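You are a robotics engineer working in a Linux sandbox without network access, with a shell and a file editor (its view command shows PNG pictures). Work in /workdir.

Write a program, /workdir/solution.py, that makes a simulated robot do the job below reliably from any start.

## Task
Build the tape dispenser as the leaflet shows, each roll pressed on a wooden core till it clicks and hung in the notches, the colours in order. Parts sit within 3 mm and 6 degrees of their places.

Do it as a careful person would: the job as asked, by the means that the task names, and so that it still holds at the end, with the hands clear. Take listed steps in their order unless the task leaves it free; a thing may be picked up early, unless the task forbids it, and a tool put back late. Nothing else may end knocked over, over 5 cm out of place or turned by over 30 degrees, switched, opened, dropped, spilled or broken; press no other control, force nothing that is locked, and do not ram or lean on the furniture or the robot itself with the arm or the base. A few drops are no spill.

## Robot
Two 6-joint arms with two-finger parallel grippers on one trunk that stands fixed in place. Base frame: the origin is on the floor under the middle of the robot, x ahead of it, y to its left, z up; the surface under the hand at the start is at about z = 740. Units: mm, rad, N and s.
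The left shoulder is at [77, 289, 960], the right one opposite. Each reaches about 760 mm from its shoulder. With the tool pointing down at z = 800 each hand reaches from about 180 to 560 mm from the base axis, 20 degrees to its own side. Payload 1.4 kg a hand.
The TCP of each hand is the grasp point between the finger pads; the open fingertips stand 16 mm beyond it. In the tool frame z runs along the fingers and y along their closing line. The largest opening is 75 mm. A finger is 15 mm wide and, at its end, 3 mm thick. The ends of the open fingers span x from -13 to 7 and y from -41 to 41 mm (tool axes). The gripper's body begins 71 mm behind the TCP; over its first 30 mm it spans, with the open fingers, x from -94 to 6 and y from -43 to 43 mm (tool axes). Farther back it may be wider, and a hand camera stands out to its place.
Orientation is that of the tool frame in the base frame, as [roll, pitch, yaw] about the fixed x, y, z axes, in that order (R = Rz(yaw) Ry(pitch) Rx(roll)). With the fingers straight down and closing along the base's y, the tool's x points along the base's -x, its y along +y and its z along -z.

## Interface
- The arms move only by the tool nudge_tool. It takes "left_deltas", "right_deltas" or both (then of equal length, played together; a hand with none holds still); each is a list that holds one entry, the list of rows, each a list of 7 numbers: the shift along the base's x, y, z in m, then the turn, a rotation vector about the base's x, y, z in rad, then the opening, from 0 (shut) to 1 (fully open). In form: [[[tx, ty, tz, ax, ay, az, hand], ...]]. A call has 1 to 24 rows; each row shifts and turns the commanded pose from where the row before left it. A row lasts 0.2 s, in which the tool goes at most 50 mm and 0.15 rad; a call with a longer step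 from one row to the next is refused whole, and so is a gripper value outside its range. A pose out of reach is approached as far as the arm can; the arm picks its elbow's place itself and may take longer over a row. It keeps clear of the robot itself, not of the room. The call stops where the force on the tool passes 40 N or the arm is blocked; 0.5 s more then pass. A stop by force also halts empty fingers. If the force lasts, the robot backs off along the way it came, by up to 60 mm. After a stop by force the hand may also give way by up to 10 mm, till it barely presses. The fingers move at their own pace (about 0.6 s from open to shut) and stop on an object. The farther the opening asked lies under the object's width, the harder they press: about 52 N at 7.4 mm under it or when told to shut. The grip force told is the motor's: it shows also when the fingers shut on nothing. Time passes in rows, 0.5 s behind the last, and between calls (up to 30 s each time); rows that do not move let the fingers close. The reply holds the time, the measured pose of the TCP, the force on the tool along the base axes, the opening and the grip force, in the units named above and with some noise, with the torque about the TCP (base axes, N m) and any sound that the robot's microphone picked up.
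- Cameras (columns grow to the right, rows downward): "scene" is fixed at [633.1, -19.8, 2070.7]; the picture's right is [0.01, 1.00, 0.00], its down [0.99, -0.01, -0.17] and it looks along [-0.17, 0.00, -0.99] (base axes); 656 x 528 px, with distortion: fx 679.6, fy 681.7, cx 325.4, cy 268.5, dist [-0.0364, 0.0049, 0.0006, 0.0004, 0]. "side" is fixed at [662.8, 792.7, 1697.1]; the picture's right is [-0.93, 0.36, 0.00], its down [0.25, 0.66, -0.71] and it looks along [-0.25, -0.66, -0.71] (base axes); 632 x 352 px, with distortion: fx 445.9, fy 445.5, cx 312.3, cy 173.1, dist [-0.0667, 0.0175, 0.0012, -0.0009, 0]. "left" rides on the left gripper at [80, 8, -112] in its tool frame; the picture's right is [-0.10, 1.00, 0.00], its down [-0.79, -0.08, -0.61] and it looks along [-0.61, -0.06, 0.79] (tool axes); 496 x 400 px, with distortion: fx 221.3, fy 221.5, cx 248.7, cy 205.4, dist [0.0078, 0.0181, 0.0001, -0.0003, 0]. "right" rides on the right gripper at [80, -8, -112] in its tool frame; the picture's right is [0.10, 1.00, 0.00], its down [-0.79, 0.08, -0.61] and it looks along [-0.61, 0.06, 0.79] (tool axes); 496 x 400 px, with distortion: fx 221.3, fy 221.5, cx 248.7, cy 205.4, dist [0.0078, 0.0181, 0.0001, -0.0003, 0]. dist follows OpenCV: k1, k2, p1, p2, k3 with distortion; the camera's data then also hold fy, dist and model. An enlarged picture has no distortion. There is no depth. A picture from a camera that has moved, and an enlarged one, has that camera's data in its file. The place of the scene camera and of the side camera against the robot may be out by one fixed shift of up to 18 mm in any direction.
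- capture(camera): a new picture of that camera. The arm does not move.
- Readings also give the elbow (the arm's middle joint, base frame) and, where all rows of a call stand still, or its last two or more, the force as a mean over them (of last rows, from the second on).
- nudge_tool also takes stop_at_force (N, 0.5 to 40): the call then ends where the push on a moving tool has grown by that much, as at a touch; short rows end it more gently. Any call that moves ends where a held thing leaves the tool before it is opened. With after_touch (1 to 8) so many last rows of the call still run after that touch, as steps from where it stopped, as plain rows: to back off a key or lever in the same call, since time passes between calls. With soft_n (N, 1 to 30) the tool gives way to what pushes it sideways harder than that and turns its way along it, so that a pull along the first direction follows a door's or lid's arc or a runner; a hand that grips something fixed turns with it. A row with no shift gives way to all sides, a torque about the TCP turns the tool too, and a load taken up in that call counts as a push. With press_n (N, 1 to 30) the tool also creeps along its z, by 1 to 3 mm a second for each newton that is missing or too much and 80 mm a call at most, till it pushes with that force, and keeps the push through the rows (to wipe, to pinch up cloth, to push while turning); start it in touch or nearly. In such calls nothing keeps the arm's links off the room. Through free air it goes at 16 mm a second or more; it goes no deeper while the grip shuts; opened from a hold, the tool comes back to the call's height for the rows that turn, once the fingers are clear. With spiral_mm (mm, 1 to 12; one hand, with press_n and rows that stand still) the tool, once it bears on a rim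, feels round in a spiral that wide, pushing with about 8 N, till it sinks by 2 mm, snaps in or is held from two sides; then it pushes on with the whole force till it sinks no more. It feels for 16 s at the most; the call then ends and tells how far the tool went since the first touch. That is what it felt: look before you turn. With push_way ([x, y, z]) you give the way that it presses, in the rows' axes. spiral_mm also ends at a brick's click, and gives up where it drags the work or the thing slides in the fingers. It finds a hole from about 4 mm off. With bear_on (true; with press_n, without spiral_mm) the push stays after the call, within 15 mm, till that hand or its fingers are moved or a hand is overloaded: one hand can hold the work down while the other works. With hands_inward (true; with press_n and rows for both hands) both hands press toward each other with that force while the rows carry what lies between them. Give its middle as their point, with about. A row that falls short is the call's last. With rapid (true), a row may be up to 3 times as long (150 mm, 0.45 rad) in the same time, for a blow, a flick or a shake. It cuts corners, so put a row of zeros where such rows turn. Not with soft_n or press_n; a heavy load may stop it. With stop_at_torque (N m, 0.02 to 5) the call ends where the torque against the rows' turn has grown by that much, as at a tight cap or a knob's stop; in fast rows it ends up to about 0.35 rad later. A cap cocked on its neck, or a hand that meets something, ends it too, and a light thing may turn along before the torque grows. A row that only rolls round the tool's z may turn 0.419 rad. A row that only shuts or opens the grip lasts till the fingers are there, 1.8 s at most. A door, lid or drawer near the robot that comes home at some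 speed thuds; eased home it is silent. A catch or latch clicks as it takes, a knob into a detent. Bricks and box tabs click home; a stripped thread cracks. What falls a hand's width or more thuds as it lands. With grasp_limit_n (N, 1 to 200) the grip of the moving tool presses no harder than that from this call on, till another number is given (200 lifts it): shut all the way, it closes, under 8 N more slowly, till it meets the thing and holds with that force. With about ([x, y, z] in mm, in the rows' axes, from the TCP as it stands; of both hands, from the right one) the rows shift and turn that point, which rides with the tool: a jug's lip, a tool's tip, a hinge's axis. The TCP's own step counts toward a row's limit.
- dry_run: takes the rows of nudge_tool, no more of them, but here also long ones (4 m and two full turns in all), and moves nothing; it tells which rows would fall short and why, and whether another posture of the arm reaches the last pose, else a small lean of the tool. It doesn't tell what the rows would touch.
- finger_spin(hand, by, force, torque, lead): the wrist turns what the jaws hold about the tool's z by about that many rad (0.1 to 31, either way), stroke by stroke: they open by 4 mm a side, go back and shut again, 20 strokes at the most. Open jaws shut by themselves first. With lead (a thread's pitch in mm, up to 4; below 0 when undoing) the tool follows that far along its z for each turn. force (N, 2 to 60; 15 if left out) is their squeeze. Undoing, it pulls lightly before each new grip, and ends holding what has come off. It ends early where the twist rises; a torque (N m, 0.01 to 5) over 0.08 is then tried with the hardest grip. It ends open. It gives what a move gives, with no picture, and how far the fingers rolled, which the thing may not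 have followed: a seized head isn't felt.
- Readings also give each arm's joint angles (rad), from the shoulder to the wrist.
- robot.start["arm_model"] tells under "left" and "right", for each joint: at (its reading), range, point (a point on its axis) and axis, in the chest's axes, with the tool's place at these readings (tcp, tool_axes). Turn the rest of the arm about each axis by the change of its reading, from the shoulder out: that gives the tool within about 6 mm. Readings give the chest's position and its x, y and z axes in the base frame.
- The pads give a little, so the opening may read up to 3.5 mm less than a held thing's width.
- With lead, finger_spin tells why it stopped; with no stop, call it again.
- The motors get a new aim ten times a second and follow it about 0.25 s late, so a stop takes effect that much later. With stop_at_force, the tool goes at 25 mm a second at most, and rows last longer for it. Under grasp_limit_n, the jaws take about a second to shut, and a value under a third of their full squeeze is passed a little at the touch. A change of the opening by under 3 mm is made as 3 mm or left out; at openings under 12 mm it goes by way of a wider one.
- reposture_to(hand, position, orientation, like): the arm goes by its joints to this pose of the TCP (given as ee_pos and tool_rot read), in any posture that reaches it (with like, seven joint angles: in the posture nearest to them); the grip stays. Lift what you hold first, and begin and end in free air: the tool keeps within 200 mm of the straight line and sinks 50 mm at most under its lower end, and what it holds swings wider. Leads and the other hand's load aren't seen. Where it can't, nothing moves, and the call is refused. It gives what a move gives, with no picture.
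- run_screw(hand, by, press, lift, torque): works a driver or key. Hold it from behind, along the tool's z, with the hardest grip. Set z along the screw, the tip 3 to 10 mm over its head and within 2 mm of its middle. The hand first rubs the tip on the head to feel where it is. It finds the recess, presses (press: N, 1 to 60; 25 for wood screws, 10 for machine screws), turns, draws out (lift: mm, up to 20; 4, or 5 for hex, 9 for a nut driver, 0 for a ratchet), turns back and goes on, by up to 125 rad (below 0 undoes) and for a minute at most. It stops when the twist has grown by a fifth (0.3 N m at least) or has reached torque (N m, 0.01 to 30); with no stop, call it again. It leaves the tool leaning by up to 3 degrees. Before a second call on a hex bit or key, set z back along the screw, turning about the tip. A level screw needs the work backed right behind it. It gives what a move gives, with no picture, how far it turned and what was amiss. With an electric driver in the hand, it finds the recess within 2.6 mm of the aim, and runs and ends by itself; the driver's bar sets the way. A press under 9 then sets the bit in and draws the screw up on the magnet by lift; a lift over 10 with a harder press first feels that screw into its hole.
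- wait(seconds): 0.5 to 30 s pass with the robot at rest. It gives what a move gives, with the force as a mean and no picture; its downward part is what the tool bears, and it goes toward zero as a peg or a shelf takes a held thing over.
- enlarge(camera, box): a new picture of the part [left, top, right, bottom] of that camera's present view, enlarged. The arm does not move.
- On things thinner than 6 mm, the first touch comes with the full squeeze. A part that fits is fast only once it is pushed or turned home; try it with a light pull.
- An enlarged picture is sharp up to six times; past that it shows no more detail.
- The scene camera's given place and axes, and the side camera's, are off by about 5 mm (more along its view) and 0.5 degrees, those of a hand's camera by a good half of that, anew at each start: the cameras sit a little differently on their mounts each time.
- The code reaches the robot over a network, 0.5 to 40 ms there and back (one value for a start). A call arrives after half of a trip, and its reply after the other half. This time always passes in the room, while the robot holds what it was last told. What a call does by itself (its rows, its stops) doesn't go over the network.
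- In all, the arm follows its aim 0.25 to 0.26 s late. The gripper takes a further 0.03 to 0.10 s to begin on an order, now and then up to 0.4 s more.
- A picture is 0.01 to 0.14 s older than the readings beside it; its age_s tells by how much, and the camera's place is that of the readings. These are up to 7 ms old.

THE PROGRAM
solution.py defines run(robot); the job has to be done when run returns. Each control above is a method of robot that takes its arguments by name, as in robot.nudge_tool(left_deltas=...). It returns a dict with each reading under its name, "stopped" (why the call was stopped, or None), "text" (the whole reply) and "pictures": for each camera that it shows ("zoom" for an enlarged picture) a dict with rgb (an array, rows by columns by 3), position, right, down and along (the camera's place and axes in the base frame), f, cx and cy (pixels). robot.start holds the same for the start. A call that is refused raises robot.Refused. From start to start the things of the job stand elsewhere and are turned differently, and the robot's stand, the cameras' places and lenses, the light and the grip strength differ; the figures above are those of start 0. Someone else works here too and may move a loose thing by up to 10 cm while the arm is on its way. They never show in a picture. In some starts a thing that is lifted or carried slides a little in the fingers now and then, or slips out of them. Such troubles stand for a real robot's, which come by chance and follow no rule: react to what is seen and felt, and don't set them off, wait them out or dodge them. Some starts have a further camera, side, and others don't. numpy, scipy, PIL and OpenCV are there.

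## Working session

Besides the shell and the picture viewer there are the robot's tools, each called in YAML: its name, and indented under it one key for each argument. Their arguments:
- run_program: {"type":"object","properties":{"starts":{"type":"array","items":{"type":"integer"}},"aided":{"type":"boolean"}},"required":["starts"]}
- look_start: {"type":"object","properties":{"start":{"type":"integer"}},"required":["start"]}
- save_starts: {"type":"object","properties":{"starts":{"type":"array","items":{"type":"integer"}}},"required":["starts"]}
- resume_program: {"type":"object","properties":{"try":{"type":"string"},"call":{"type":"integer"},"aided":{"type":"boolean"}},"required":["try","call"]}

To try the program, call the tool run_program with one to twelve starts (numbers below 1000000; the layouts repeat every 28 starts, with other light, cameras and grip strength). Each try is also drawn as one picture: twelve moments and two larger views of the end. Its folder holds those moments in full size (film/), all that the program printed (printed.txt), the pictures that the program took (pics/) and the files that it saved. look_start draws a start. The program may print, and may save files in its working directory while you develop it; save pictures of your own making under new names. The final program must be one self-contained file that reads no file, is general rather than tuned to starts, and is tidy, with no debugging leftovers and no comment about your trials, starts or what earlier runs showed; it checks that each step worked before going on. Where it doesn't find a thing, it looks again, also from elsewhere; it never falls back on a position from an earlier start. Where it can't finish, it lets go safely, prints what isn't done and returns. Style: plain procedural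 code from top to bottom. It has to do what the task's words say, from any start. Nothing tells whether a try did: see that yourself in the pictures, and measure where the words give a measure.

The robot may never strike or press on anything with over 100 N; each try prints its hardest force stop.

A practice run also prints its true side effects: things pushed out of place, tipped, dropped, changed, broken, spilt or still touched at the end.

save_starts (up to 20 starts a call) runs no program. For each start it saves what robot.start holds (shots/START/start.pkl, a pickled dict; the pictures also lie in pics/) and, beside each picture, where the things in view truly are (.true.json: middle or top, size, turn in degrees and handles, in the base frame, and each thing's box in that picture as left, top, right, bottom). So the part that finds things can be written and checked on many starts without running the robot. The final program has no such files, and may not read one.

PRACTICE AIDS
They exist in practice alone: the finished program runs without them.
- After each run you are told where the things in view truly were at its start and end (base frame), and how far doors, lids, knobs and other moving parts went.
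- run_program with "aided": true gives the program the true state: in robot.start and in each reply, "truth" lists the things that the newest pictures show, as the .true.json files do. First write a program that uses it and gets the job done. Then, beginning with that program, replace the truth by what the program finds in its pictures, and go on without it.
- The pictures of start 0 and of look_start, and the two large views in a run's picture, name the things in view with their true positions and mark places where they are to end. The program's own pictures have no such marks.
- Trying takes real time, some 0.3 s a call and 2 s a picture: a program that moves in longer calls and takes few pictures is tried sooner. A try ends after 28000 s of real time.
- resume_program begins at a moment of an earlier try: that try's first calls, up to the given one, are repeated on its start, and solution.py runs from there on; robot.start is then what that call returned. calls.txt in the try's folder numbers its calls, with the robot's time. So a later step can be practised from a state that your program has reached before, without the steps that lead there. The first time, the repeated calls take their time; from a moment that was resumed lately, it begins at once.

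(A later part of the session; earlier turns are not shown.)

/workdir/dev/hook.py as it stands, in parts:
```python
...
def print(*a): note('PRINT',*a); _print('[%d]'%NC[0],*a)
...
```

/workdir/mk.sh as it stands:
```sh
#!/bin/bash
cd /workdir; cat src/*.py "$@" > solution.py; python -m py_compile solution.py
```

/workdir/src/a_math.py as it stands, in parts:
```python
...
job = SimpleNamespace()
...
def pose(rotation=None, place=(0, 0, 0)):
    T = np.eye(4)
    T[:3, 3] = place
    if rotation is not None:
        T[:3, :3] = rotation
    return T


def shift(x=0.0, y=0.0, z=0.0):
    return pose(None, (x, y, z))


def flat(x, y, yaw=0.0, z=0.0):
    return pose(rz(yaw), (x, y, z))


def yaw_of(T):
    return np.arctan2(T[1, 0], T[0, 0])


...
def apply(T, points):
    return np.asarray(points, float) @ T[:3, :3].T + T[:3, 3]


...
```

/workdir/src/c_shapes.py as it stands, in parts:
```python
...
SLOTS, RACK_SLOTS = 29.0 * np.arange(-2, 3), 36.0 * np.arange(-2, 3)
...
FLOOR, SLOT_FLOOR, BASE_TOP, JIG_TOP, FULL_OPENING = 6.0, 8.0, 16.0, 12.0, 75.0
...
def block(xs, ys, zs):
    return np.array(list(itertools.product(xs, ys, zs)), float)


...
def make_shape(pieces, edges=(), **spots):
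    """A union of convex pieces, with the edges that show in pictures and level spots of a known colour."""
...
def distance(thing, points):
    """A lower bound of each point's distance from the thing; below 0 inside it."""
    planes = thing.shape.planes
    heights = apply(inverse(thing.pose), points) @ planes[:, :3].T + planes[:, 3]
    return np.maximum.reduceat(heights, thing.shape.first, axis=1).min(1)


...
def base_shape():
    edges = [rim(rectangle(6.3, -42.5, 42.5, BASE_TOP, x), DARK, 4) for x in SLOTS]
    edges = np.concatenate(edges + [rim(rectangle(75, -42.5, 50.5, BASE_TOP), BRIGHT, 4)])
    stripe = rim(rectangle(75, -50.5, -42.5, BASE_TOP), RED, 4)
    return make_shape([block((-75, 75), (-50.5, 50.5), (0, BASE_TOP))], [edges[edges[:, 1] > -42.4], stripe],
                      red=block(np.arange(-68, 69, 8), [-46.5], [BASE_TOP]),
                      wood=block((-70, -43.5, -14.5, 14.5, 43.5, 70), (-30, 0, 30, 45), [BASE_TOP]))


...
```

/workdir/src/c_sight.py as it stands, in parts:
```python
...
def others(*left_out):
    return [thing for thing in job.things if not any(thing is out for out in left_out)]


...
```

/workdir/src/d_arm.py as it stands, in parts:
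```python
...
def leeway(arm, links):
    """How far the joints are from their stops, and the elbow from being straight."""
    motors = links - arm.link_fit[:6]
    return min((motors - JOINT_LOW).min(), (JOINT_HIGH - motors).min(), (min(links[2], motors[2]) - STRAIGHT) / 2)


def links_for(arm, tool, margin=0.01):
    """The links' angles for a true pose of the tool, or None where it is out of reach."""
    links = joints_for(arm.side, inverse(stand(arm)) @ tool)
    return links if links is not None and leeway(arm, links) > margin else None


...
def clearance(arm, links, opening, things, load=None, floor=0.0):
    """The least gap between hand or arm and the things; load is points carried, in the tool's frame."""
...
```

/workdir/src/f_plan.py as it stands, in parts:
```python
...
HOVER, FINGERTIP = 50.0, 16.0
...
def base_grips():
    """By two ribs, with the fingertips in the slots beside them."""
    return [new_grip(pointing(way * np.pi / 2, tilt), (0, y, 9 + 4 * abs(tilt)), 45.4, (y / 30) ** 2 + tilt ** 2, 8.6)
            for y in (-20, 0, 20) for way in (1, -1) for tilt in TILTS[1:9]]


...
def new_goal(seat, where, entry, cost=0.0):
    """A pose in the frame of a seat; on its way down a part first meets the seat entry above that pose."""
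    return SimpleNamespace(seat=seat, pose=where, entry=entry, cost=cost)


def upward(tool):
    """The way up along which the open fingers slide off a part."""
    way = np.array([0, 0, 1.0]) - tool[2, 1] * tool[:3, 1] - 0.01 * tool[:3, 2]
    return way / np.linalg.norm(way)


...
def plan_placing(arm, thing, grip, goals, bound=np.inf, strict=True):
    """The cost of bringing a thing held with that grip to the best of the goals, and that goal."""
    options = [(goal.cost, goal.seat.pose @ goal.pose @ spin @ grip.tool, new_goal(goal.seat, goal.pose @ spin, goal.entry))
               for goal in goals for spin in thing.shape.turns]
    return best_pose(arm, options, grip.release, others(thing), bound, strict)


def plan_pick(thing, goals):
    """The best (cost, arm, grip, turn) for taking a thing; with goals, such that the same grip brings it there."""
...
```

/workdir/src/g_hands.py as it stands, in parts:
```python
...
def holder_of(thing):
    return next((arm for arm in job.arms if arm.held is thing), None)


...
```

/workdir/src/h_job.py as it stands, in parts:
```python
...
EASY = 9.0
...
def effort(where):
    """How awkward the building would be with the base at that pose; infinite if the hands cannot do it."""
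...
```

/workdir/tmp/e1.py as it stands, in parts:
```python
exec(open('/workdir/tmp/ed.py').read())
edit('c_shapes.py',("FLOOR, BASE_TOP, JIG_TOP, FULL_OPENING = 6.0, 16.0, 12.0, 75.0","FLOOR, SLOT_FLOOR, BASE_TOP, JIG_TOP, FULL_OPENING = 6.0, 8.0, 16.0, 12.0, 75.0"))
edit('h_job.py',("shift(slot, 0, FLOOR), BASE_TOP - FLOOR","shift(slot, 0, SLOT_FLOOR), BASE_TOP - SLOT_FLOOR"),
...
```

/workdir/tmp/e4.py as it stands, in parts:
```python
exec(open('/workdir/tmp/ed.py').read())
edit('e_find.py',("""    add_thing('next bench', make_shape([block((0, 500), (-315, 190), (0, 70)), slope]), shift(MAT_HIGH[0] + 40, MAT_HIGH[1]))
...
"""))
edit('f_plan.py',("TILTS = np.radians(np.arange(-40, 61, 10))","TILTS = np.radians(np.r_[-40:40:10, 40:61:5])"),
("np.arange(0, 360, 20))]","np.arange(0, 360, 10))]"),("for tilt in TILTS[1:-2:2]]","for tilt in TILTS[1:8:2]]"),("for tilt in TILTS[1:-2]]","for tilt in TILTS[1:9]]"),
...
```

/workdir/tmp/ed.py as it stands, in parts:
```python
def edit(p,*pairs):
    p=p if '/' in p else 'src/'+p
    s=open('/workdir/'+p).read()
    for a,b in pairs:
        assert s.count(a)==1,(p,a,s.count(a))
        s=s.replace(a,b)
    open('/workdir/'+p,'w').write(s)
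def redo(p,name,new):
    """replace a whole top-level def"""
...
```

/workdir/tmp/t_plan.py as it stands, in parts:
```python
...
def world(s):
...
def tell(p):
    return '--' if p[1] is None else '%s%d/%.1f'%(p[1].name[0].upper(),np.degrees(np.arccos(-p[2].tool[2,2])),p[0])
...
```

```bash
cd /workdir && cat dev/hook.py tmp/t_base.py tmp/t_plan.py tmp/ed.py; cat src/a_math.py
```

```text
# ---- development hooks (never in the final program)
import pickle, time, traceback, copy, functools
np.set_printoptions(precision=2,suppress=True,linewidth=200)
LOG=[]; NP=[0]; NC=[0]; RT=[0.0]; T0=time.time()
_out=open('debug.txt','w'); _print=print
def note(*a): _print(*a,file=_out,flush=True)
def print(*a): note('PRINT',*a); _print('[%d]'%NC[0],*a)
def _small(p): 
    q=copy.copy(p); q.rgb=cv2.imencode('.jpg',np.clip(p.rgb[...,::-1],0,255).astype('u1'),[1,95,cv2.IMWRITE_JPEG_SAMPLING_FACTOR,cv2.IMWRITE_JPEG_SAMPLING_FACTOR_444])[1]
    for k in list(vars(q)):
        if k not in('rgb','f','centre','size','told','pose','support','n'): delattr(q,k)
    return q
def _shape_name(s):
    for k,v in globals().items():
        if v is s: return k
    for k in('ROLLS','SPOOLS'):
        for c,v in globals()[k].items():
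            if v is s: return '%s[%r]'%(k,c)
def _x(x): return '[%.1f %.1f %.1f | %.1f %.1f %.1f]'%(*x[:3],*np.degrees(x[3:]))
TRUTH=[None]; BENCH=[None]
def _mid(t): return apply(t.pose,t.shape.middle)
def _tl(tr): return tr['things'] if isinstance(tr,dict) else tr
def _true(t,tr=None):
    tr=tr or TRUTH[0]
    if not tr or BENCH[0] is None: return None
    key=t.name.replace(' roll',' tape')
    c=[(np.linalg.norm(apply(inverse(BENCH[0]),q['centre'])-_mid(t)),k,q) for k,q in enumerate(_tl(tr)) if key in q['name']]
    return min(c)[2] if c else None
def _err(t,axes=None):
    q=_true(t)
    if not q: return ''
    e=_mid(t)-apply(inverse(BENCH[0]),np.array(q['centre'])+(0,0,.5*(t.name=='cheek')))
    return 'ERR %s tilt %s/%.1f'%(e if axes is None else e@axes,q.get('tilt'),np.degrees(np.arccos(min(abs(t.pose[2,2]),1))))
def _register():
    tr=job.robot.start.get('truth')
    if not tr: return
    r=[q for q in _tl(tr) if q['name']=='notched cheek']; yaw=np.radians(r[0]['yaw'])
    BENCH[0]=flat(0,0,yaw,740); BENCH[0][:2,3]=inverse(job.trunk.pose)[:2,3]+inverse(job.trunk.pose)[:2,:2]@(300,100)-rz(yaw)[:2,:2]@(300,100)
    for k in range(3):
        e=[np.array(q['centre'])-apply(BENCH[0],_mid(t)) for t in job.cheeks+job.rolls+job.cores+[job.base,job.rail] for q in [_true(t,tr)] if q]
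        m=np.median(e,axis=0); e=np.array(e); ok=np.linalg.norm((e-m)[:,:2],axis=1)<2
        BENCH[0][:2,3]+=(e[ok].mean(0) if ok.any() else m)[:2]
    note('registered',np.abs(e[:,:2]).max(0))
class _Robot:
    def __init__(s,r): s.r=r; s.start=r.start; s.Refused=r.Refused
    def __getattr__(s,k):
        def f(**a):
            NC[0]+=1; r=getattr(s.r,k)(**a); RT[0]=r.get('time_s',RT[0])
            if 'left_contact_force' in r: s.last=r
            if k in('capture','enlarge'): TRUTH[0]=r.get('truth')
            return r
        return f
_photograph=photograph
def photograph(camera,box=None):
    p=_photograph(camera,box); NP[0]+=1; p.n=NC[0]
    if camera not in('left','right'): LOG.append(dict(kind='scene',pic=_small(p),cam=camera))
    return p
_sight=sight
def sight(arm,*a,**k):
    before=tool_now(arm); p=_sight(arm,*a,**k); d=gap(tool_now(arm),before)
    note('    sight %d %s n=%d jump'%(p.n,arm.name,p.support),_x(d),'tcp',tool_now(arm)[:3,3].round(1),'w %.1f'%arm.width)
    LOG.append(dict(kind='sight',pic=_small(p),cam=arm.name,eye=arm.eye.copy(),width=arm.width,held=arm.held and arm.held.name,in_hand=arm.in_hand,
       things=[(t.name,_shape_name(t.shape),t.pose.copy()) for t in job.things],fits=[],truth=TRUTH[0],bench=BENCH[0]))
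    p.entry=LOG[-1]
    return p
_fit=fit
def fit(thing,pictures,doubt,frame=None,blockers=None):
    f=_fit(thing,pictures,doubt,frame,blockers)
    if len(pictures)==1 and hasattr(pictures[0],'entry'):
        note('      fit %s %.2f/%d'%(thing.name,f.score,f.seen),_x(f.x),'+-',f.doubt[:3].round(1),_err(new_thing(thing.name,thing.shape,f.pose),pictures[0].tool[:3,:3] if holder_of(thing) else None))
        pictures[0].entry['fits'].append(dict(name=thing.name,shape=_shape_name(thing.shape),first=thing.pose.copy(),pose=f.pose,camera=pictures[0].pose.copy(),doubt=doubt,frame=frame,score=f.score))
    return f
_send=send
def send(arm,aims):
    c=NC[0]; st=_send(arm,aims); r=job.robot.last; aim=joints_for(arm.side,aims[-1])
    txt=[l for l in arm.heard.split('\n') if any(w in l.lower() for w in('sound','click','thud','heard','short','stopped','left the','reach'))]
    F=np.array(r[arm.name+'_contact_force'])
    if aim is not None:
        lag=(aim-arm.motors)*1e3
        if VERBOSE or txt or st: note('      send %d %s lag'%(NC[0],arm.name[0]),lag.round().astype(int),'F',F.round().astype(int),'w %.1f'%arm.width,' | '.join(txt)[:150])
    LOG.append(dict(kind='send',n=NC[0],arm=arm.name,aim=aim,motors=arm.motors.copy(),F=F,M=r[arm.name+'_wrist_torque'],stopped=st,text=arm.heard if txt or st else '',lag=arm.lag.copy()))
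    return st
VERBOSE=False
def _traced(name,depth,after=None):
    g=globals()[name]
    def f(*a,**k):
        note('  '*depth+'%s %s  (call %d, t %.0f, real %.0f)'%(name,' '.join(str(getattr(x,'name',x)) for x in a if hasattr(x,'name') or isinstance(x,(str,float,int))),NC[0],RT[0],time.time()-T0))
        r=g(*a,**k)
        if after: note('  '*depth+' ->',after(r,*a))
        return r
    globals()[name]=f
for _n in('fit_part','press_roll','hang_roll','stand_core','search','place_base','set_down'):
    if _n in globals(): _traced(_n,0)
_traced('find_everything',0,lambda r,s:_register())
_ch=check_hold
def check_hold(arm,p,*a):
    _ch(arm,p,*a); note('      hold',_x(gap(arm.in_hand@arm.grip.tool,np.eye(4))),_err(arm.held,p.tool[:3,:3]))
_traced('pick',1,lambda r,arm,th,grip,spin:'tilt %d w %.1f in-hand %s'%(np.degrees(np.arccos(-tool_now(arm)[2,2])),arm.width,_x(gap(arm.in_hand@grip.tool,np.eye(4)))))
_traced('hand_over',1,lambda r,g,goals:'w %.1f in-hand %s'%(partner(g).width,_x(gap(partner(g).in_hand@partner(g).grip.tool,np.eye(4)))))
_traced('line_up',1,lambda r,arm,goal,tol:_x(offset(arm,goal)))
_traced('bear_down',1,lambda r,arm,goal,*a:_x(offset(arm,goal))+' F %s'%np.round(job.robot.last[arm.name+'_contact_force']))
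_traced('let_go',1); _traced('confirm',1)
_glide=glide
def glide(arm,goal,step=10.0,learn=True):
    t=tool_now(arm); r=_glide(arm,goal,step,learn); x=gap(tool_now(arm),goal); LOG.append(dict(kind='glide',miss=x,way=gap(goal,t),q=arm.motors.copy(),learn=learn))
    if np.linalg.norm(x[:3])>4: note('      glide %.0f q3 %.2f miss'%(np.linalg.norm(gap(goal,t)[:3]),arm.motors[2]),_x(x)); return r
def dump(): pickle.dump(LOG,open('log.pkl','wb'))
_run=run
def run(robot):
    try: _run(_Robot(robot))
    except Exception: print(traceback.format_exc()[-700:]); note(traceback.format_exc())
    note('END call %d t %.0f real %.0f cpu %.0f'%(NC[0],RT[0],time.time()-T0,time.process_time())); dump()
src=open('/workdir/tmp/t_plan.py').read(); exec(src[:src.index("if __name__")])
def fetch(th,goals):
    p=plan_pick(th,goals); g=plan_placing(p[1],th,p[2],goals)[1] if p[1] else None
    print('   ->',tell(p),g and (g.pose[:2,3],np.degrees(yaw_of(g.pose)).round(),round(effort(g.pose),1)),[round(g.cost,1) for g in goals]); raise Trouble
for s in [int(a) for a in sys.argv[1:]]:
    t0=time.time(); world(s); print(s,job.base.pose[:2,3].round(),np.degrees(yaw_of(job.base.pose)).round(),'effort %.1f'%effort(job.base.pose),'rolls',[tell(plan_pick(c,[new_goal(job.jig,shift(*h,13.5),16) for h in HOLES])) for c in job.rolls+job.cores if c.pose[1,3]>300])
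    try: place_base()
    except Trouble: print('   %.0fs'%(time.time()-t0))
exec(open('/workdir/tmp/lib.py').read())
def world(s):
    st=load_start(s); B=bench_truth(s); I=inverse(B)
    job.arms=[new_arm(n,st,B) for n in('left','right')]
    for a in job.arms: a.motors=np.array([-1.0,-0.3,1.6,1.45,np.pi/2,0.0])
    lf=add_room(B); lf.shape=LEAFLET; lf.pose=flat(300,258)
    add_thing('wall', make_shape([block((-500, 1500), (190, 300), (0, 800))]), shift(y=258))
    job.jig=add_thing('jig',JIG,flat(494.4,180)); rack=add_thing('rack',RACK,flat(109.7,180.2)); h=add_thing('holder',HOLDER,flat(125,70))
    job.cheeks=[add_thing('cheek', CHEEK, rack.pose @ shift(x, 0, FLOOR), rack) for x in RACK_SLOTS]
    job.rail=add_thing('rail',RAIL,h.pose@shift(z=FLOOR),h); job.cores=[]; R={}
    for t in truths(s):
        c=apply(I,t['centre']); n=t['name']
        if 'base' in n: job.base=add_thing('base',BASE,flat(c[0],c[1],np.radians(t['yaw'])-yaw_of(B)))
        if 'core' in n:
            T=shift(*c)
            if t['tilt']:
                d=c[:2]-(494.4,180); k=np.argmax(np.abs(d)); w=np.zeros(3); w[k]=np.sign(d[k]); T=pose(turn(np.cross((0,0,1),w)*np.radians(t['tilt'])),c)
            job.cores.append(add_thing('core',CORE,T@shift(z=-14)))
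        if 'roll' in n: R[n.split()[0]]=add_thing(n,ROLLS[n.split()[0]],flat(*c[:2]))
        if n=='leaflet': lf.pose=flat(c[0],c[1]-96)
    job.rolls=[R[c] for c in TAPES]; add_grips()
def tell(p):
    return '--' if p[1] is None else '%s%d/%.1f'%(p[1].name[0].upper(),np.degrees(np.arccos(-p[2].tool[2,2])),p[0])
if __name__=='__main__':
  for s in [int(a) for a in sys.argv[1:]] or range(28):
    t0=time.time(); world(s); o=['%2d %4d (%d,%d) y%4d'%(s,np.degrees(yaw_of(bench_truth(s))),*job.base.pose[:2,3],np.degrees(yaw_of(job.base.pose)))]
    for c,x in list(zip(job.cheeks,SLOTS))[::-1]:
        g=[new_goal(job.base,shift(x,0,SLOT_FLOOR),8)]; o.append(tell(plan_pick(c,g))); c.pose=job.base.pose@g[0].pose
    g=[new_goal(job.base,shift(0,RAIL_SLOT,SLOT_FLOOR+RAIL_SEAT),15)]; o.append('rail '+tell(plan_pick(job.rail,g))); job.rail.pose=job.base.pose@g[0].pose
    o.append('cores')
    for c in job.cores:
        if c.pose[2,3]<6: o.append(tell(plan_pick(c,[new_goal(job.jig,shift(*h,7),5) for h in HOLES])))
    o.append('rolls')
    for c in job.rolls: o.append(tell(plan_pick(c,[new_goal(job.jig,shift(*h,13.5),16) for h in HOLES])))
    o.append('hang'); sp=new_thing('sp',SPOOLS['red'],np.eye(4))
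    for x in(-43.5,43.5):
        g=[new_goal(job.base,shift(x,NOTCH,SLOT_FLOOR+v)@pose(ry(sd*np.pi/2))@shift(z=-14),30,.1*(v-46)) for v in(46,49,52) for sd in(1,-1)]
        o.append('/'.join('%.1f'%min(plan_placing(a,sp,gr,g)[0] for gr in sp.shape.grips) for a in job.arms))
    print(' '.join(o),'%.0fs'%(time.time()-t0))
def edit(p,*pairs):
    p=p if '/' in p else 'src/'+p
    s=open('/workdir/'+p).read()
    for a,b in pairs:
        assert s.count(a)==1,(p,a,s.count(a))
        s=s.replace(a,b)
    open('/workdir/'+p,'w').write(s)
def redo(p,name,new):
    """replace a whole top-level def"""
    import re
    p=p if '/' in p else 'src/'+p
    s=open('/workdir/'+p).read()
    m=re.search(r'^def %s\(.*?(?=^\S|\Z)'%name,s,re.S|re.M); assert m,name
    s=s[:m.start()]+(new.strip('\n')+'\n\n\n' if new.strip() else '')+s[m.end():]
    open('/workdir/'+p,'w').write(s)
"""Builds the tape dispenser of the leaflet with two soft arms.

All places are kept in the frame of the grid on the cutting mat (x along the bench, y away from the robot, z up,
mm), which every camera can see. The arms are calibrated against that grid, and each grasp and each fit is
steered by pictures from the hand's own camera.
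"""
import itertools
from types import SimpleNamespace

import cv2
import numpy as np
from scipy.ndimage import gaussian_filter1d, maximum_filter1d
from scipy.spatial import ConvexHull
from scipy.spatial.transform import Rotation

job = SimpleNamespace()


class Trouble(Exception):
    """A step that cannot go on as planned."""


# ---------------------------------------------------------------- poses

def turn(vector):
    return cv2.Rodrigues(np.asarray(vector, float))[0]


def rx(angle):
    return turn([angle, 0, 0])


def ry(angle):
    return turn([0, angle, 0])


def rz(angle):
    return turn([0, 0, angle])


def pose(rotation=None, place=(0, 0, 0)):
    T = np.eye(4)
    T[:3, 3] = place
    if rotation is not None:
        T[:3, :3] = rotation
    return T


def shift(x=0.0, y=0.0, z=0.0):
    return pose(None, (x, y, z))


def flat(x, y, yaw=0.0, z=0.0):
    return pose(rz(yaw), (x, y, z))


def yaw_of(T):
    return np.arctan2(T[1, 0], T[0, 0])


def inverse(T):
    return pose(T[:3, :3].T, -T[:3, :3].T @ T[:3, 3])


def apply(T, points):
    return np.asarray(points, float) @ T[:3, :3].T + T[:3, 3]


def twist(T, x):
    """T shifted by x[:3] and turned about its own origin by x[3:], both in the outer axes."""
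    return pose(turn(x[3:]) @ T[:3, :3], T[:3, 3] + x[:3])


def gap(T, origin):
    """The twist that leads from origin to T."""
    return np.r_[T[:3, 3] - origin[:3, 3], Rotation.from_matrix(T[:3, :3] @ origin[:3, :3].T).as_rotvec()]


def lever(offset):
    """What a small twist at one point comes to at a point that far from it."""
    J = np.eye(6)
    J[:3, 3:] = np.cross(np.eye(3), offset).T
    return J


def between(first, last, step, step_angle=0.1):
    """Poses along the straight way from first (left out) to last."""
    x = gap(last, first)
    count = int(max(np.linalg.norm(x[:3]) / step, np.linalg.norm(x[3:]) / step_angle)) + 1
    return [twist(first, x * k / count) for k in range(1, count + 1)]


def pointing(yaw, tilt=0.0):
    """Tool axes with the fingers down, then leant forward by tilt; the camera is on the side away from yaw."""
    return rz(yaw) @ ry(-tilt) @ np.diag([-1.0, 1.0, -1.0])


# ---------------------------------------------------------------- kinematics

JOINT_LOW = np.array([-2.58, -1.53, 0.04, -1.535, 0.04, -2.059])
JOINT_HIGH = np.array([3.01, 2.05, 3.05, 1.535, 3.10, 2.059])
UPPER_ARM, FOREARM, FOREARM_BEND = 264.0, np.hypot(60.0, 245.0), np.arctan2(60.0, 245.0)
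STRAIGHT = FOREARM_BEND + 0.12


def chain(side, q):
    """The tool's pose in the base frame, with a point on each joint's axis and these axes."""
    R0 = rz(-side * q[0])
    R1, R2, R3 = (R0 @ ry(angle) for angle in np.cumsum(q[1:4]))
    R4 = R3 @ rx(-side * q[4])
    R5 = R4 @ ry(q[5])
    points = np.cumsum([(60, 300 * side, 960), 20 * R0[:, 0], UPPER_ARM * R1[:, 2], R2 @ (-60, 0, 245),
                        74 * R3[:, 2], (0, 0, 0)], axis=0)
    axes = np.array([(0, 0, -side), R0[:, 1], R0[:, 1], R0[:, 1], -side * R3[:, 0], R4[:, 1]])
    return pose(R5 @ rx(side * np.pi / 2), points[5] + R5 @ (44, -166.3 * side, 0)), points, axes


def jacobian(points, axes, at):
    return np.vstack([np.cross(axes, at - points).T, axes.T])


def joints_for(side, T):
    """The joint angles for a tool pose in the base frame, or None where the arm is too short."""
    wrist = T[:3, 3] - T[:3, :3] @ (44, 0, 166.3) - (60, 300 * side, 960)
    azimuth = np.arctan2(wrist[1], wrist[0])
    R = rz(-azimuth) @ T[:3, :3]
    swing, pitch = np.arccos(np.clip(-side * R[1, 2], -1, 1)), np.arctan2(R[0, 2], R[2, 2]) % (2 * np.pi)
    out, up = np.hypot(wrist[0], wrist[1]) - 20 - 74 * np.sin(pitch), wrist[2] - 74 * np.cos(pitch)
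    cosine = (out ** 2 + up ** 2 - UPPER_ARM ** 2 - FOREARM ** 2) / (2 * UPPER_ARM * FOREARM)
    if abs(cosine) > 1:
        return None
    bend = np.arccos(cosine)
    shoulder = np.arctan2(out, up) - np.arctan2(FOREARM * np.sin(bend), UPPER_ARM + FOREARM * cosine)
    elbow = bend + FOREARM_BEND
    roll = (ry(pitch) @ rx(-side * swing)).T @ R @ rx(-side * np.pi / 2)
    return np.array([-side * azimuth, shoulder, elbow, pitch - shoulder - elbow, swing,
                     np.arctan2(roll[0, 2], roll[0, 0])])


def gravity_load(side, q):
    """The torque of the arm's own weight on each joint, N m."""
    tool, points, axes = chain(side, q)
    masses = ((1, 1.47, points[1:3].mean(0)), (2, 0.98, points[2:4].mean(0)), (3, 0.8, points[4]),
              (5, 0.7, apply(tool, (-44, 0, -110))))
    load = np.zeros(6)
    for last, mass, centre in masses:
        moment = (centre - points[:last + 1]) * mass * 9.81e-3
        load[:last + 1] += axes[:last + 1, 1] * moment[:, 0] - axes[:last + 1, 0] * moment[:, 1]
    return load
```

```bash
cd /workdir && python - <<'EOF'
exec(open('/workdir/tmp/ed.py').read())
edit('c_shapes.py',("""    return make_shape([block((-75, 75), (-50.5, 50.5), (0, BASE_TOP))], [edges[edges[:, 1] > -42.4], stripe],
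""","""    ribs = [block(xs, (-50.5, 50.5), (0, BASE_TOP)) for xs in np.r_[-75, np.c_[SLOTS - 6.3, SLOTS + 6.3].ravel(), 75].reshape(-1, 2)]
    bars = [block((-75, 75), ys, (0, BASE_TOP)) for ys in ((-50.5, -42.5), (42.5, 50.5))]
    return make_shape([block((-75, 75), (-50.5, 50.5), (0, SLOT_FLOOR)), *ribs, *bars], [edges[edges[:, 1] > -42.4], stripe],
"""))
EOF
./mk.sh dev/hook.py; (python tmp/t_base.py 2 4 9 12 14 > tmp/o1.txt &  python tmp/t_base.py 16 17 19 22 26 > tmp/o2.txt; wait); cat tmp/o1.txt tmp/o2.txt
```

```text
2 [288. 135.] 69.0 effort inf rolls ['R0/0.0']
   -> R10/4.4 (array([305., 135.]), np.float64(0.0), np.float64(2.9)) [np.float64(3.9), np.float64(4.4), np.float64(3.9), np.float64(4.2), np.float64(4.6), np.float64(4.1), np.float64(4.1), np.float64(4.9), np.float64(4.9), np.float64(4.9), np.float64(4.8), np.float64(4.3)]
   14s
4 [331. 129.] -79.0 effort inf rolls ['R29/0.1', 'R0/0.0']
   -> R0/4.1 (array([320., 135.]), np.float64(0.0), np.float64(2.7)) [np.float64(3.6), np.float64(3.8), np.float64(4.2), np.float64(4.3), np.float64(3.7), np.float64(3.8), np.float64(4.0), np.float64(4.1), np.float64(4.2), np.float64(4.4), np.float64(4.5), np.float64(4.1)]
   15s
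9 [273. 153.] -102.0 effort inf rolls ['R0/0.0']
   -> -- None [np.float64(5.2), np.float64(inf), np.float64(5.4), np.float64(5.3), np.float64(5.7), np.float64(5.7), np.float64(5.5), np.float64(inf), np.float64(6.2), np.float64(inf), np.float64(5.7), np.float64(5.8)]
   10s
12 [317. 140.] 133.0 effort inf rolls ['--', 'R45/0.3']
   -> -- None [np.float64(3.1), np.float64(3.0), np.float64(3.5), np.float64(3.4), np.float64(3.1), np.float64(3.0), np.float64(3.4), np.float64(3.6), np.float64(3.5), np.float64(4.2), np.float64(3.9), np.float64(3.8)]
   12s
14 [312. 135.] 128.0 effort inf rolls ['R0/0.1']
   -> R0/4.1 (array([320., 135.]), np.float64(0.0), np.float64(2.7)) [np.float64(3.6), np.float64(3.8), np.float64(4.2), np.float64(4.3), np.float64(3.7), np.float64(3.8), np.float64(4.0), np.float64(4.1), np.float64(4.2), np.float64(4.4), np.float64(4.5), np.float64(4.1)]
   14s
16 [342.  95.] 91.0 effort inf rolls []
   -> R10/3.4 (array([335., 120.]), np.float64(0.0), np.float64(1.0)) [np.float64(2.9), np.float64(3.1), np.float64(3.3), np.float64(3.4), np.float64(3.5), np.float64(3.7), np.float64(3.8), np.float64(3.5), np.float64(3.5), np.float64(3.5), np.float64(3.6), np.float64(3.7)]
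   12s
17 [322.  49.] 99.0 effort inf rolls ['R0/0.2']
   -> R0/5.4 (array([320.,  90.]), np.float64(0.0), np.float64(3.4)) [np.float64(5.0), np.float64(5.5), np.float64(5.7), np.float64(5.7), np.float64(5.7), np.float64(5.7), np.float64(5.7), np.float64(5.8), np.float64(5.8), np.float64(5.8), np.float64(5.8), np.float64(5.8)]
   14s
19 [306. 145.] -103.0 effort inf rolls ['R29/0.5']
   -> R10/4.4 (array([305., 120.]), np.float64(0.0), np.float64(2.7)) [np.float64(3.8), np.float64(4.3), np.float64(3.8), np.float64(4.2), np.float64(4.6), np.float64(4.6), np.float64(4.0), np.float64(4.1), np.float64(4.9), np.float64(4.9), np.float64(4.8), np.float64(4.4)]
   15s
22 [290. 150.] -96.0 effort inf rolls []
   -> R10/4.4 (array([305., 120.]), np.float64(0.0), np.float64(2.7)) [np.float64(3.8), np.float64(4.2), np.float64(4.3), np.float64(3.8), np.float64(3.8), np.float64(4.0), np.float64(4.1), np.float64(4.2), np.float64(4.4), np.float64(4.5), np.float64(4.1), np.float64(4.5)]
   14s
26 [301. 144.] 95.0 effort inf rolls ['R0/0.2']
   -> R10/3.5 (array([305., 120.]), np.float64(0.0), np.float64(1.7)) [np.float64(3.0), np.float64(3.1), np.float64(3.1), np.float64(3.1), np.float64(3.3), np.float64(3.3), np.float64(3.4), np.float64(3.9), np.float64(3.4), np.float64(3.5), np.float64(3.5), np.float64(3.5)]
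   12s
```

```bash
cd /workdir && python - <<'EOF'
exec(open('/workdir/tmp/ed.py').read())
redo('h_job.py','place_base','''
def base_goals(yaws):
    """Free places for the base at these turns, the best first."""
    footprint, goals = block(np.linspace(-75, 75, 21), np.linspace(-50.5, 50.5, 15), [8]), []
    for x, y, yaw in itertools.product(range(200, 440, 15), range(45, 190, 15), yaws):
        room = min(distance(thing, apply(flat(x, y, yaw), footprint)).min() for thing in others(job.base))
        if room > 6:
            goals.append(new_goal(job.mat, flat(x, y, yaw), 0, np.hypot(x - 313, y - 140) / 60 + abs(yaw) + 20 / min(room, 25)))
    return sorted(goals, key=lambda goal: goal.cost)


def place_base():
    """Turns the base to face the robot, and shifts it as little as need be, if the hands cannot build it where it lies."""
    base = job.base
    for _ in range(4):
        if not holder_of(base) and effort(base.pose) < EASY:
            return
        goals = base_goals(np.radians(np.arange(-45, 46, 15)))[:12]
        for goal in goals:
            goal.cost += effort(goal.pose)
        if not holder_of(base) and not plan_pick(base, goals)[1]:
            goals = base_goals(yaw_of(base.pose) * np.array([0.3, 0.5, 0.7]))[:60]
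        arm, goal = fetch(base, goals)
        set_down(arm, goal)
        track(arm, base, look_at(arm, base))
''')
EOF
cat > tmp/t_base.py <<'EOF'
src=open('/workdir/tmp/t_plan.py').read(); exec(src[:src.index("if __name__")])
def fetch(th,goals):
    p=plan_pick(th,goals); g=plan_placing(p[1],th,p[2],goals)[1] if p[1] else None
    print('   ->',tell(p),g and (g.pose[:2,3],np.degrees(yaw_of(g.pose)).round(),round(effort(g.pose),1)))
    if not g: print('any grasp',tell(plan_pick(th,[]))); raise Trouble
    return p[1],g
def set_down(arm,g): job.base.pose=g.pose
def track(*a): pass
def look_at(*a): pass
for s in [int(a) for a in sys.argv[1:]]:
    t0=time.time(); world(s); print(s,job.base.pose[:2,3].round(),np.degrees(yaw_of(job.base.pose)).round(),'effort %.1f'%effort(job.base.pose))
    try: place_base()
    except Trouble: pass
    print('   %.0fs'%(time.time()-t0))
EOF
./mk.sh dev/hook.py; (python tmp/t_base.py 9 > tmp/o1.txt &  python tmp/t_base.py 12 > tmp/o2.txt; wait); cat tmp/o1.txt tmp/o2.txt
```

```text
9 [273. 153.] -102.0 effort inf
   -> L10/3.9 (array([290., 120.]), np.float64(-71.0), np.float64(inf))
   -> L10/5.8 (array([305., 120.]), np.float64(-15.0), np.float64(3.4))
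   31s
12 [317. 140.] 133.0 effort inf
   -> -- None
any grasp --
   18s
```

```bash
cd /workdir && cat > tmp/t1.py <<'EOF'
src=open('/workdir/tmp/t_plan.py').read(); exec(src[:src.index("if __name__")])
world(12); b=job.base
for a in job.arms: print(a.name,a.shoulder[:3,3].round(),np.degrees(yaw_of(a.shoulder)).round())
for t in job.things: print(t.name,t.pose[:3,3].round(),end='; ')
print()
for a in job.arms:
  for g in b.shape.grips:
    T=b.pose@g.tool; L=links_for(a,T,-1)
    if L is not None:
        A=links_for(a,shift(*HOVER*upward(T))@T,-1)
        print(a.name,g.tool[:3,3].round(),g.tool[:3,2].round(2),L.round(2),'lee %.2f'%leeway(a,L),'room %.1f'%clearance(a,L,g.opening,job.things), A is not None and ('%.2f %.1f'%(leeway(a,A),clearance(a,A,g.opening,job.things))))
EOF
python tmp/t1.py
```

```text
left [   5. -325.  220.] 90.0
right [ 605. -325.  220.] 90.0
trunk [ 305. -385. -740.]; next bench [655. 265.   0.]; leaflet [300. 258.   0.]; wall [  0. 258.   0.]; jig [494. 180.   0.]; rack [110. 180.   0.]; holder [125.  70.   0.]; cheek [ 38. 180.   6.]; cheek [ 74. 180.   6.]; cheek [110. 180.   6.]; cheek [146. 180.   6.]; cheek [182. 180.   6.]; rail [125.  70.   6.]; base [317. 140.   0.]; core [509.   8.   0.]; core [591. 321.   0.]; core [457. 144.   7.]; core [340.  -5.   0.]; red tape roll [644. 387.   0.]; yellow tape roll [248.   0.   0.]; green tape roll [640. 169.   0.]; blue tape roll [450.  80.   0.]; 
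left [  0. -12.  25.] [-0.   -0.5  -0.87] [0.54 0.92 1.62 0.1  1.43 2.89] lee -0.83 room 0.6 -0.83 29.9
left [  0. -15.  25.] [-0.   -0.34 -0.94] [0.55 0.98 1.38 0.45 1.48 2.89] lee -0.83 room 0.7 -0.83 42.7
left [  0. -17.  25.] [-0.   -0.17 -0.98] [0.57 1.11 1.04 0.82 1.53 2.89] lee -0.83 room 0.8 -0.83 42.8
left [ -0. -12.  25.] [ 0.   -0.5  -0.87] [ 0.58  1.09  1.06  0.47  1.45 -0.21] lee 0.35 room 0.1 0.32 42.1
left [ -0. -10.  24.] [ 0.   -0.64 -0.77] [ 0.56  0.97  1.4   0.09  1.41 -0.2 ] lee 0.52 room -0.1 0.50 41.9
left [ 0.  8. 25.] [-0.   -0.5  -0.87] [0.52 0.87 1.73 0.04 1.42 2.88] lee -0.82 room 0.6 -0.82 32.9
left [ 0.  5. 25.] [-0.   -0.34 -0.94] [0.54 0.91 1.51 0.38 1.48 2.88] lee -0.82 room 0.7 -0.82 42.7
left [ 0.  3. 25.] [-0.   -0.17 -0.98] [0.56 1.02 1.22 0.74 1.53 2.88] lee -0.82 room 0.8 -0.82 42.8
left [ 0.  0. 25.] [ 0.  0. -1.] [0.57 1.23 0.75 1.16 1.57 2.89] lee -0.83 room 1.0 -0.83 43.0
left [-0.  5. 25.] [ 0.   -0.34 -0.94] [ 0.58  1.21  0.79  0.8   1.49 -0.22] lee 0.21 room 0.3 0.16 42.3
left [-0.  8. 25.] [ 0.   -0.5  -0.87] [ 0.57  1.01  1.23  0.39  1.45 -0.22] lee 0.44 room 0.1 0.41 42.1
left [-0. 10. 24.] [ 0.   -0.64 -0.77] [ 0.55  0.9   1.53  0.03  1.4  -0.21] lee 0.58 room -0.1 0.57 41.9
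left [ 0. 28. 25.] [-0.   -0.5  -0.87] [ 0.51  0.82  1.84 -0.02  1.42  2.87] lee -0.81 room -0.7 -0.81 33.0
left [ 0. 25. 25.] [-0.   -0.34 -0.94] [0.53 0.85 1.63 0.32 1.47 2.87] lee -0.81 room 0.7 -0.81 41.7
left [ 0. 23. 25.] [-0.   -0.17 -0.98] [0.54 0.94 1.36 0.67 1.52 2.87] lee -0.81 room 0.8 -0.81 42.8
left [ 0. 20. 25.] [ 0.  0. -1.] [0.56 1.11 0.99 1.04 1.57 2.88] lee -0.82 room 1.0 -0.82 43.0
left [-0. 25. 25.] [ 0.   -0.34 -0.94] [ 0.57  1.09  1.02  0.69  1.49 -0.23] lee 0.33 room 0.3 0.29 42.3
left [-0. 28. 25.] [ 0.   -0.5  -0.87] [ 0.56  0.93  1.38  0.32  1.44 -0.23] lee 0.51 room 0.1 0.49 42.1
left [-0. 30. 24.] [ 0.   -0.64 -0.77] [ 0.54  0.84  1.65 -0.03  1.39 -0.22] lee 0.64 room -0.1 0.63 41.9
right [ -0. -10.  24.] [ 0.   -0.64 -0.77] [0.67 1.42 0.41 1.24 2.27 1.47] lee 0.03 room -0.1 False
right [-0. 10. 24.] [ 0.   -0.64 -0.77] [0.71 1.45 0.35 1.3  2.27 1.51] lee -0.00 room -0.1 False
```

```bash
cd /workdir && python - <<'EOF'
exec(open('/workdir/tmp/ed.py').read())
edit('f_plan.py',("(0, y, 9 + 4 * abs(tilt))","(0, y, 9.8 + 5.5 * abs(tilt))"))
EOF
./mk.sh dev/hook.py; python tmp/t_base.py 12
```

```text
12 [317. 140.] 133.0 effort inf
   -> L29/3.2 (array([305., 135.]), np.float64(93.0), np.float64(inf))
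   -> R29/3.6 (array([305., 135.]), np.float64(0.0), np.float64(2.0))
   32s
```

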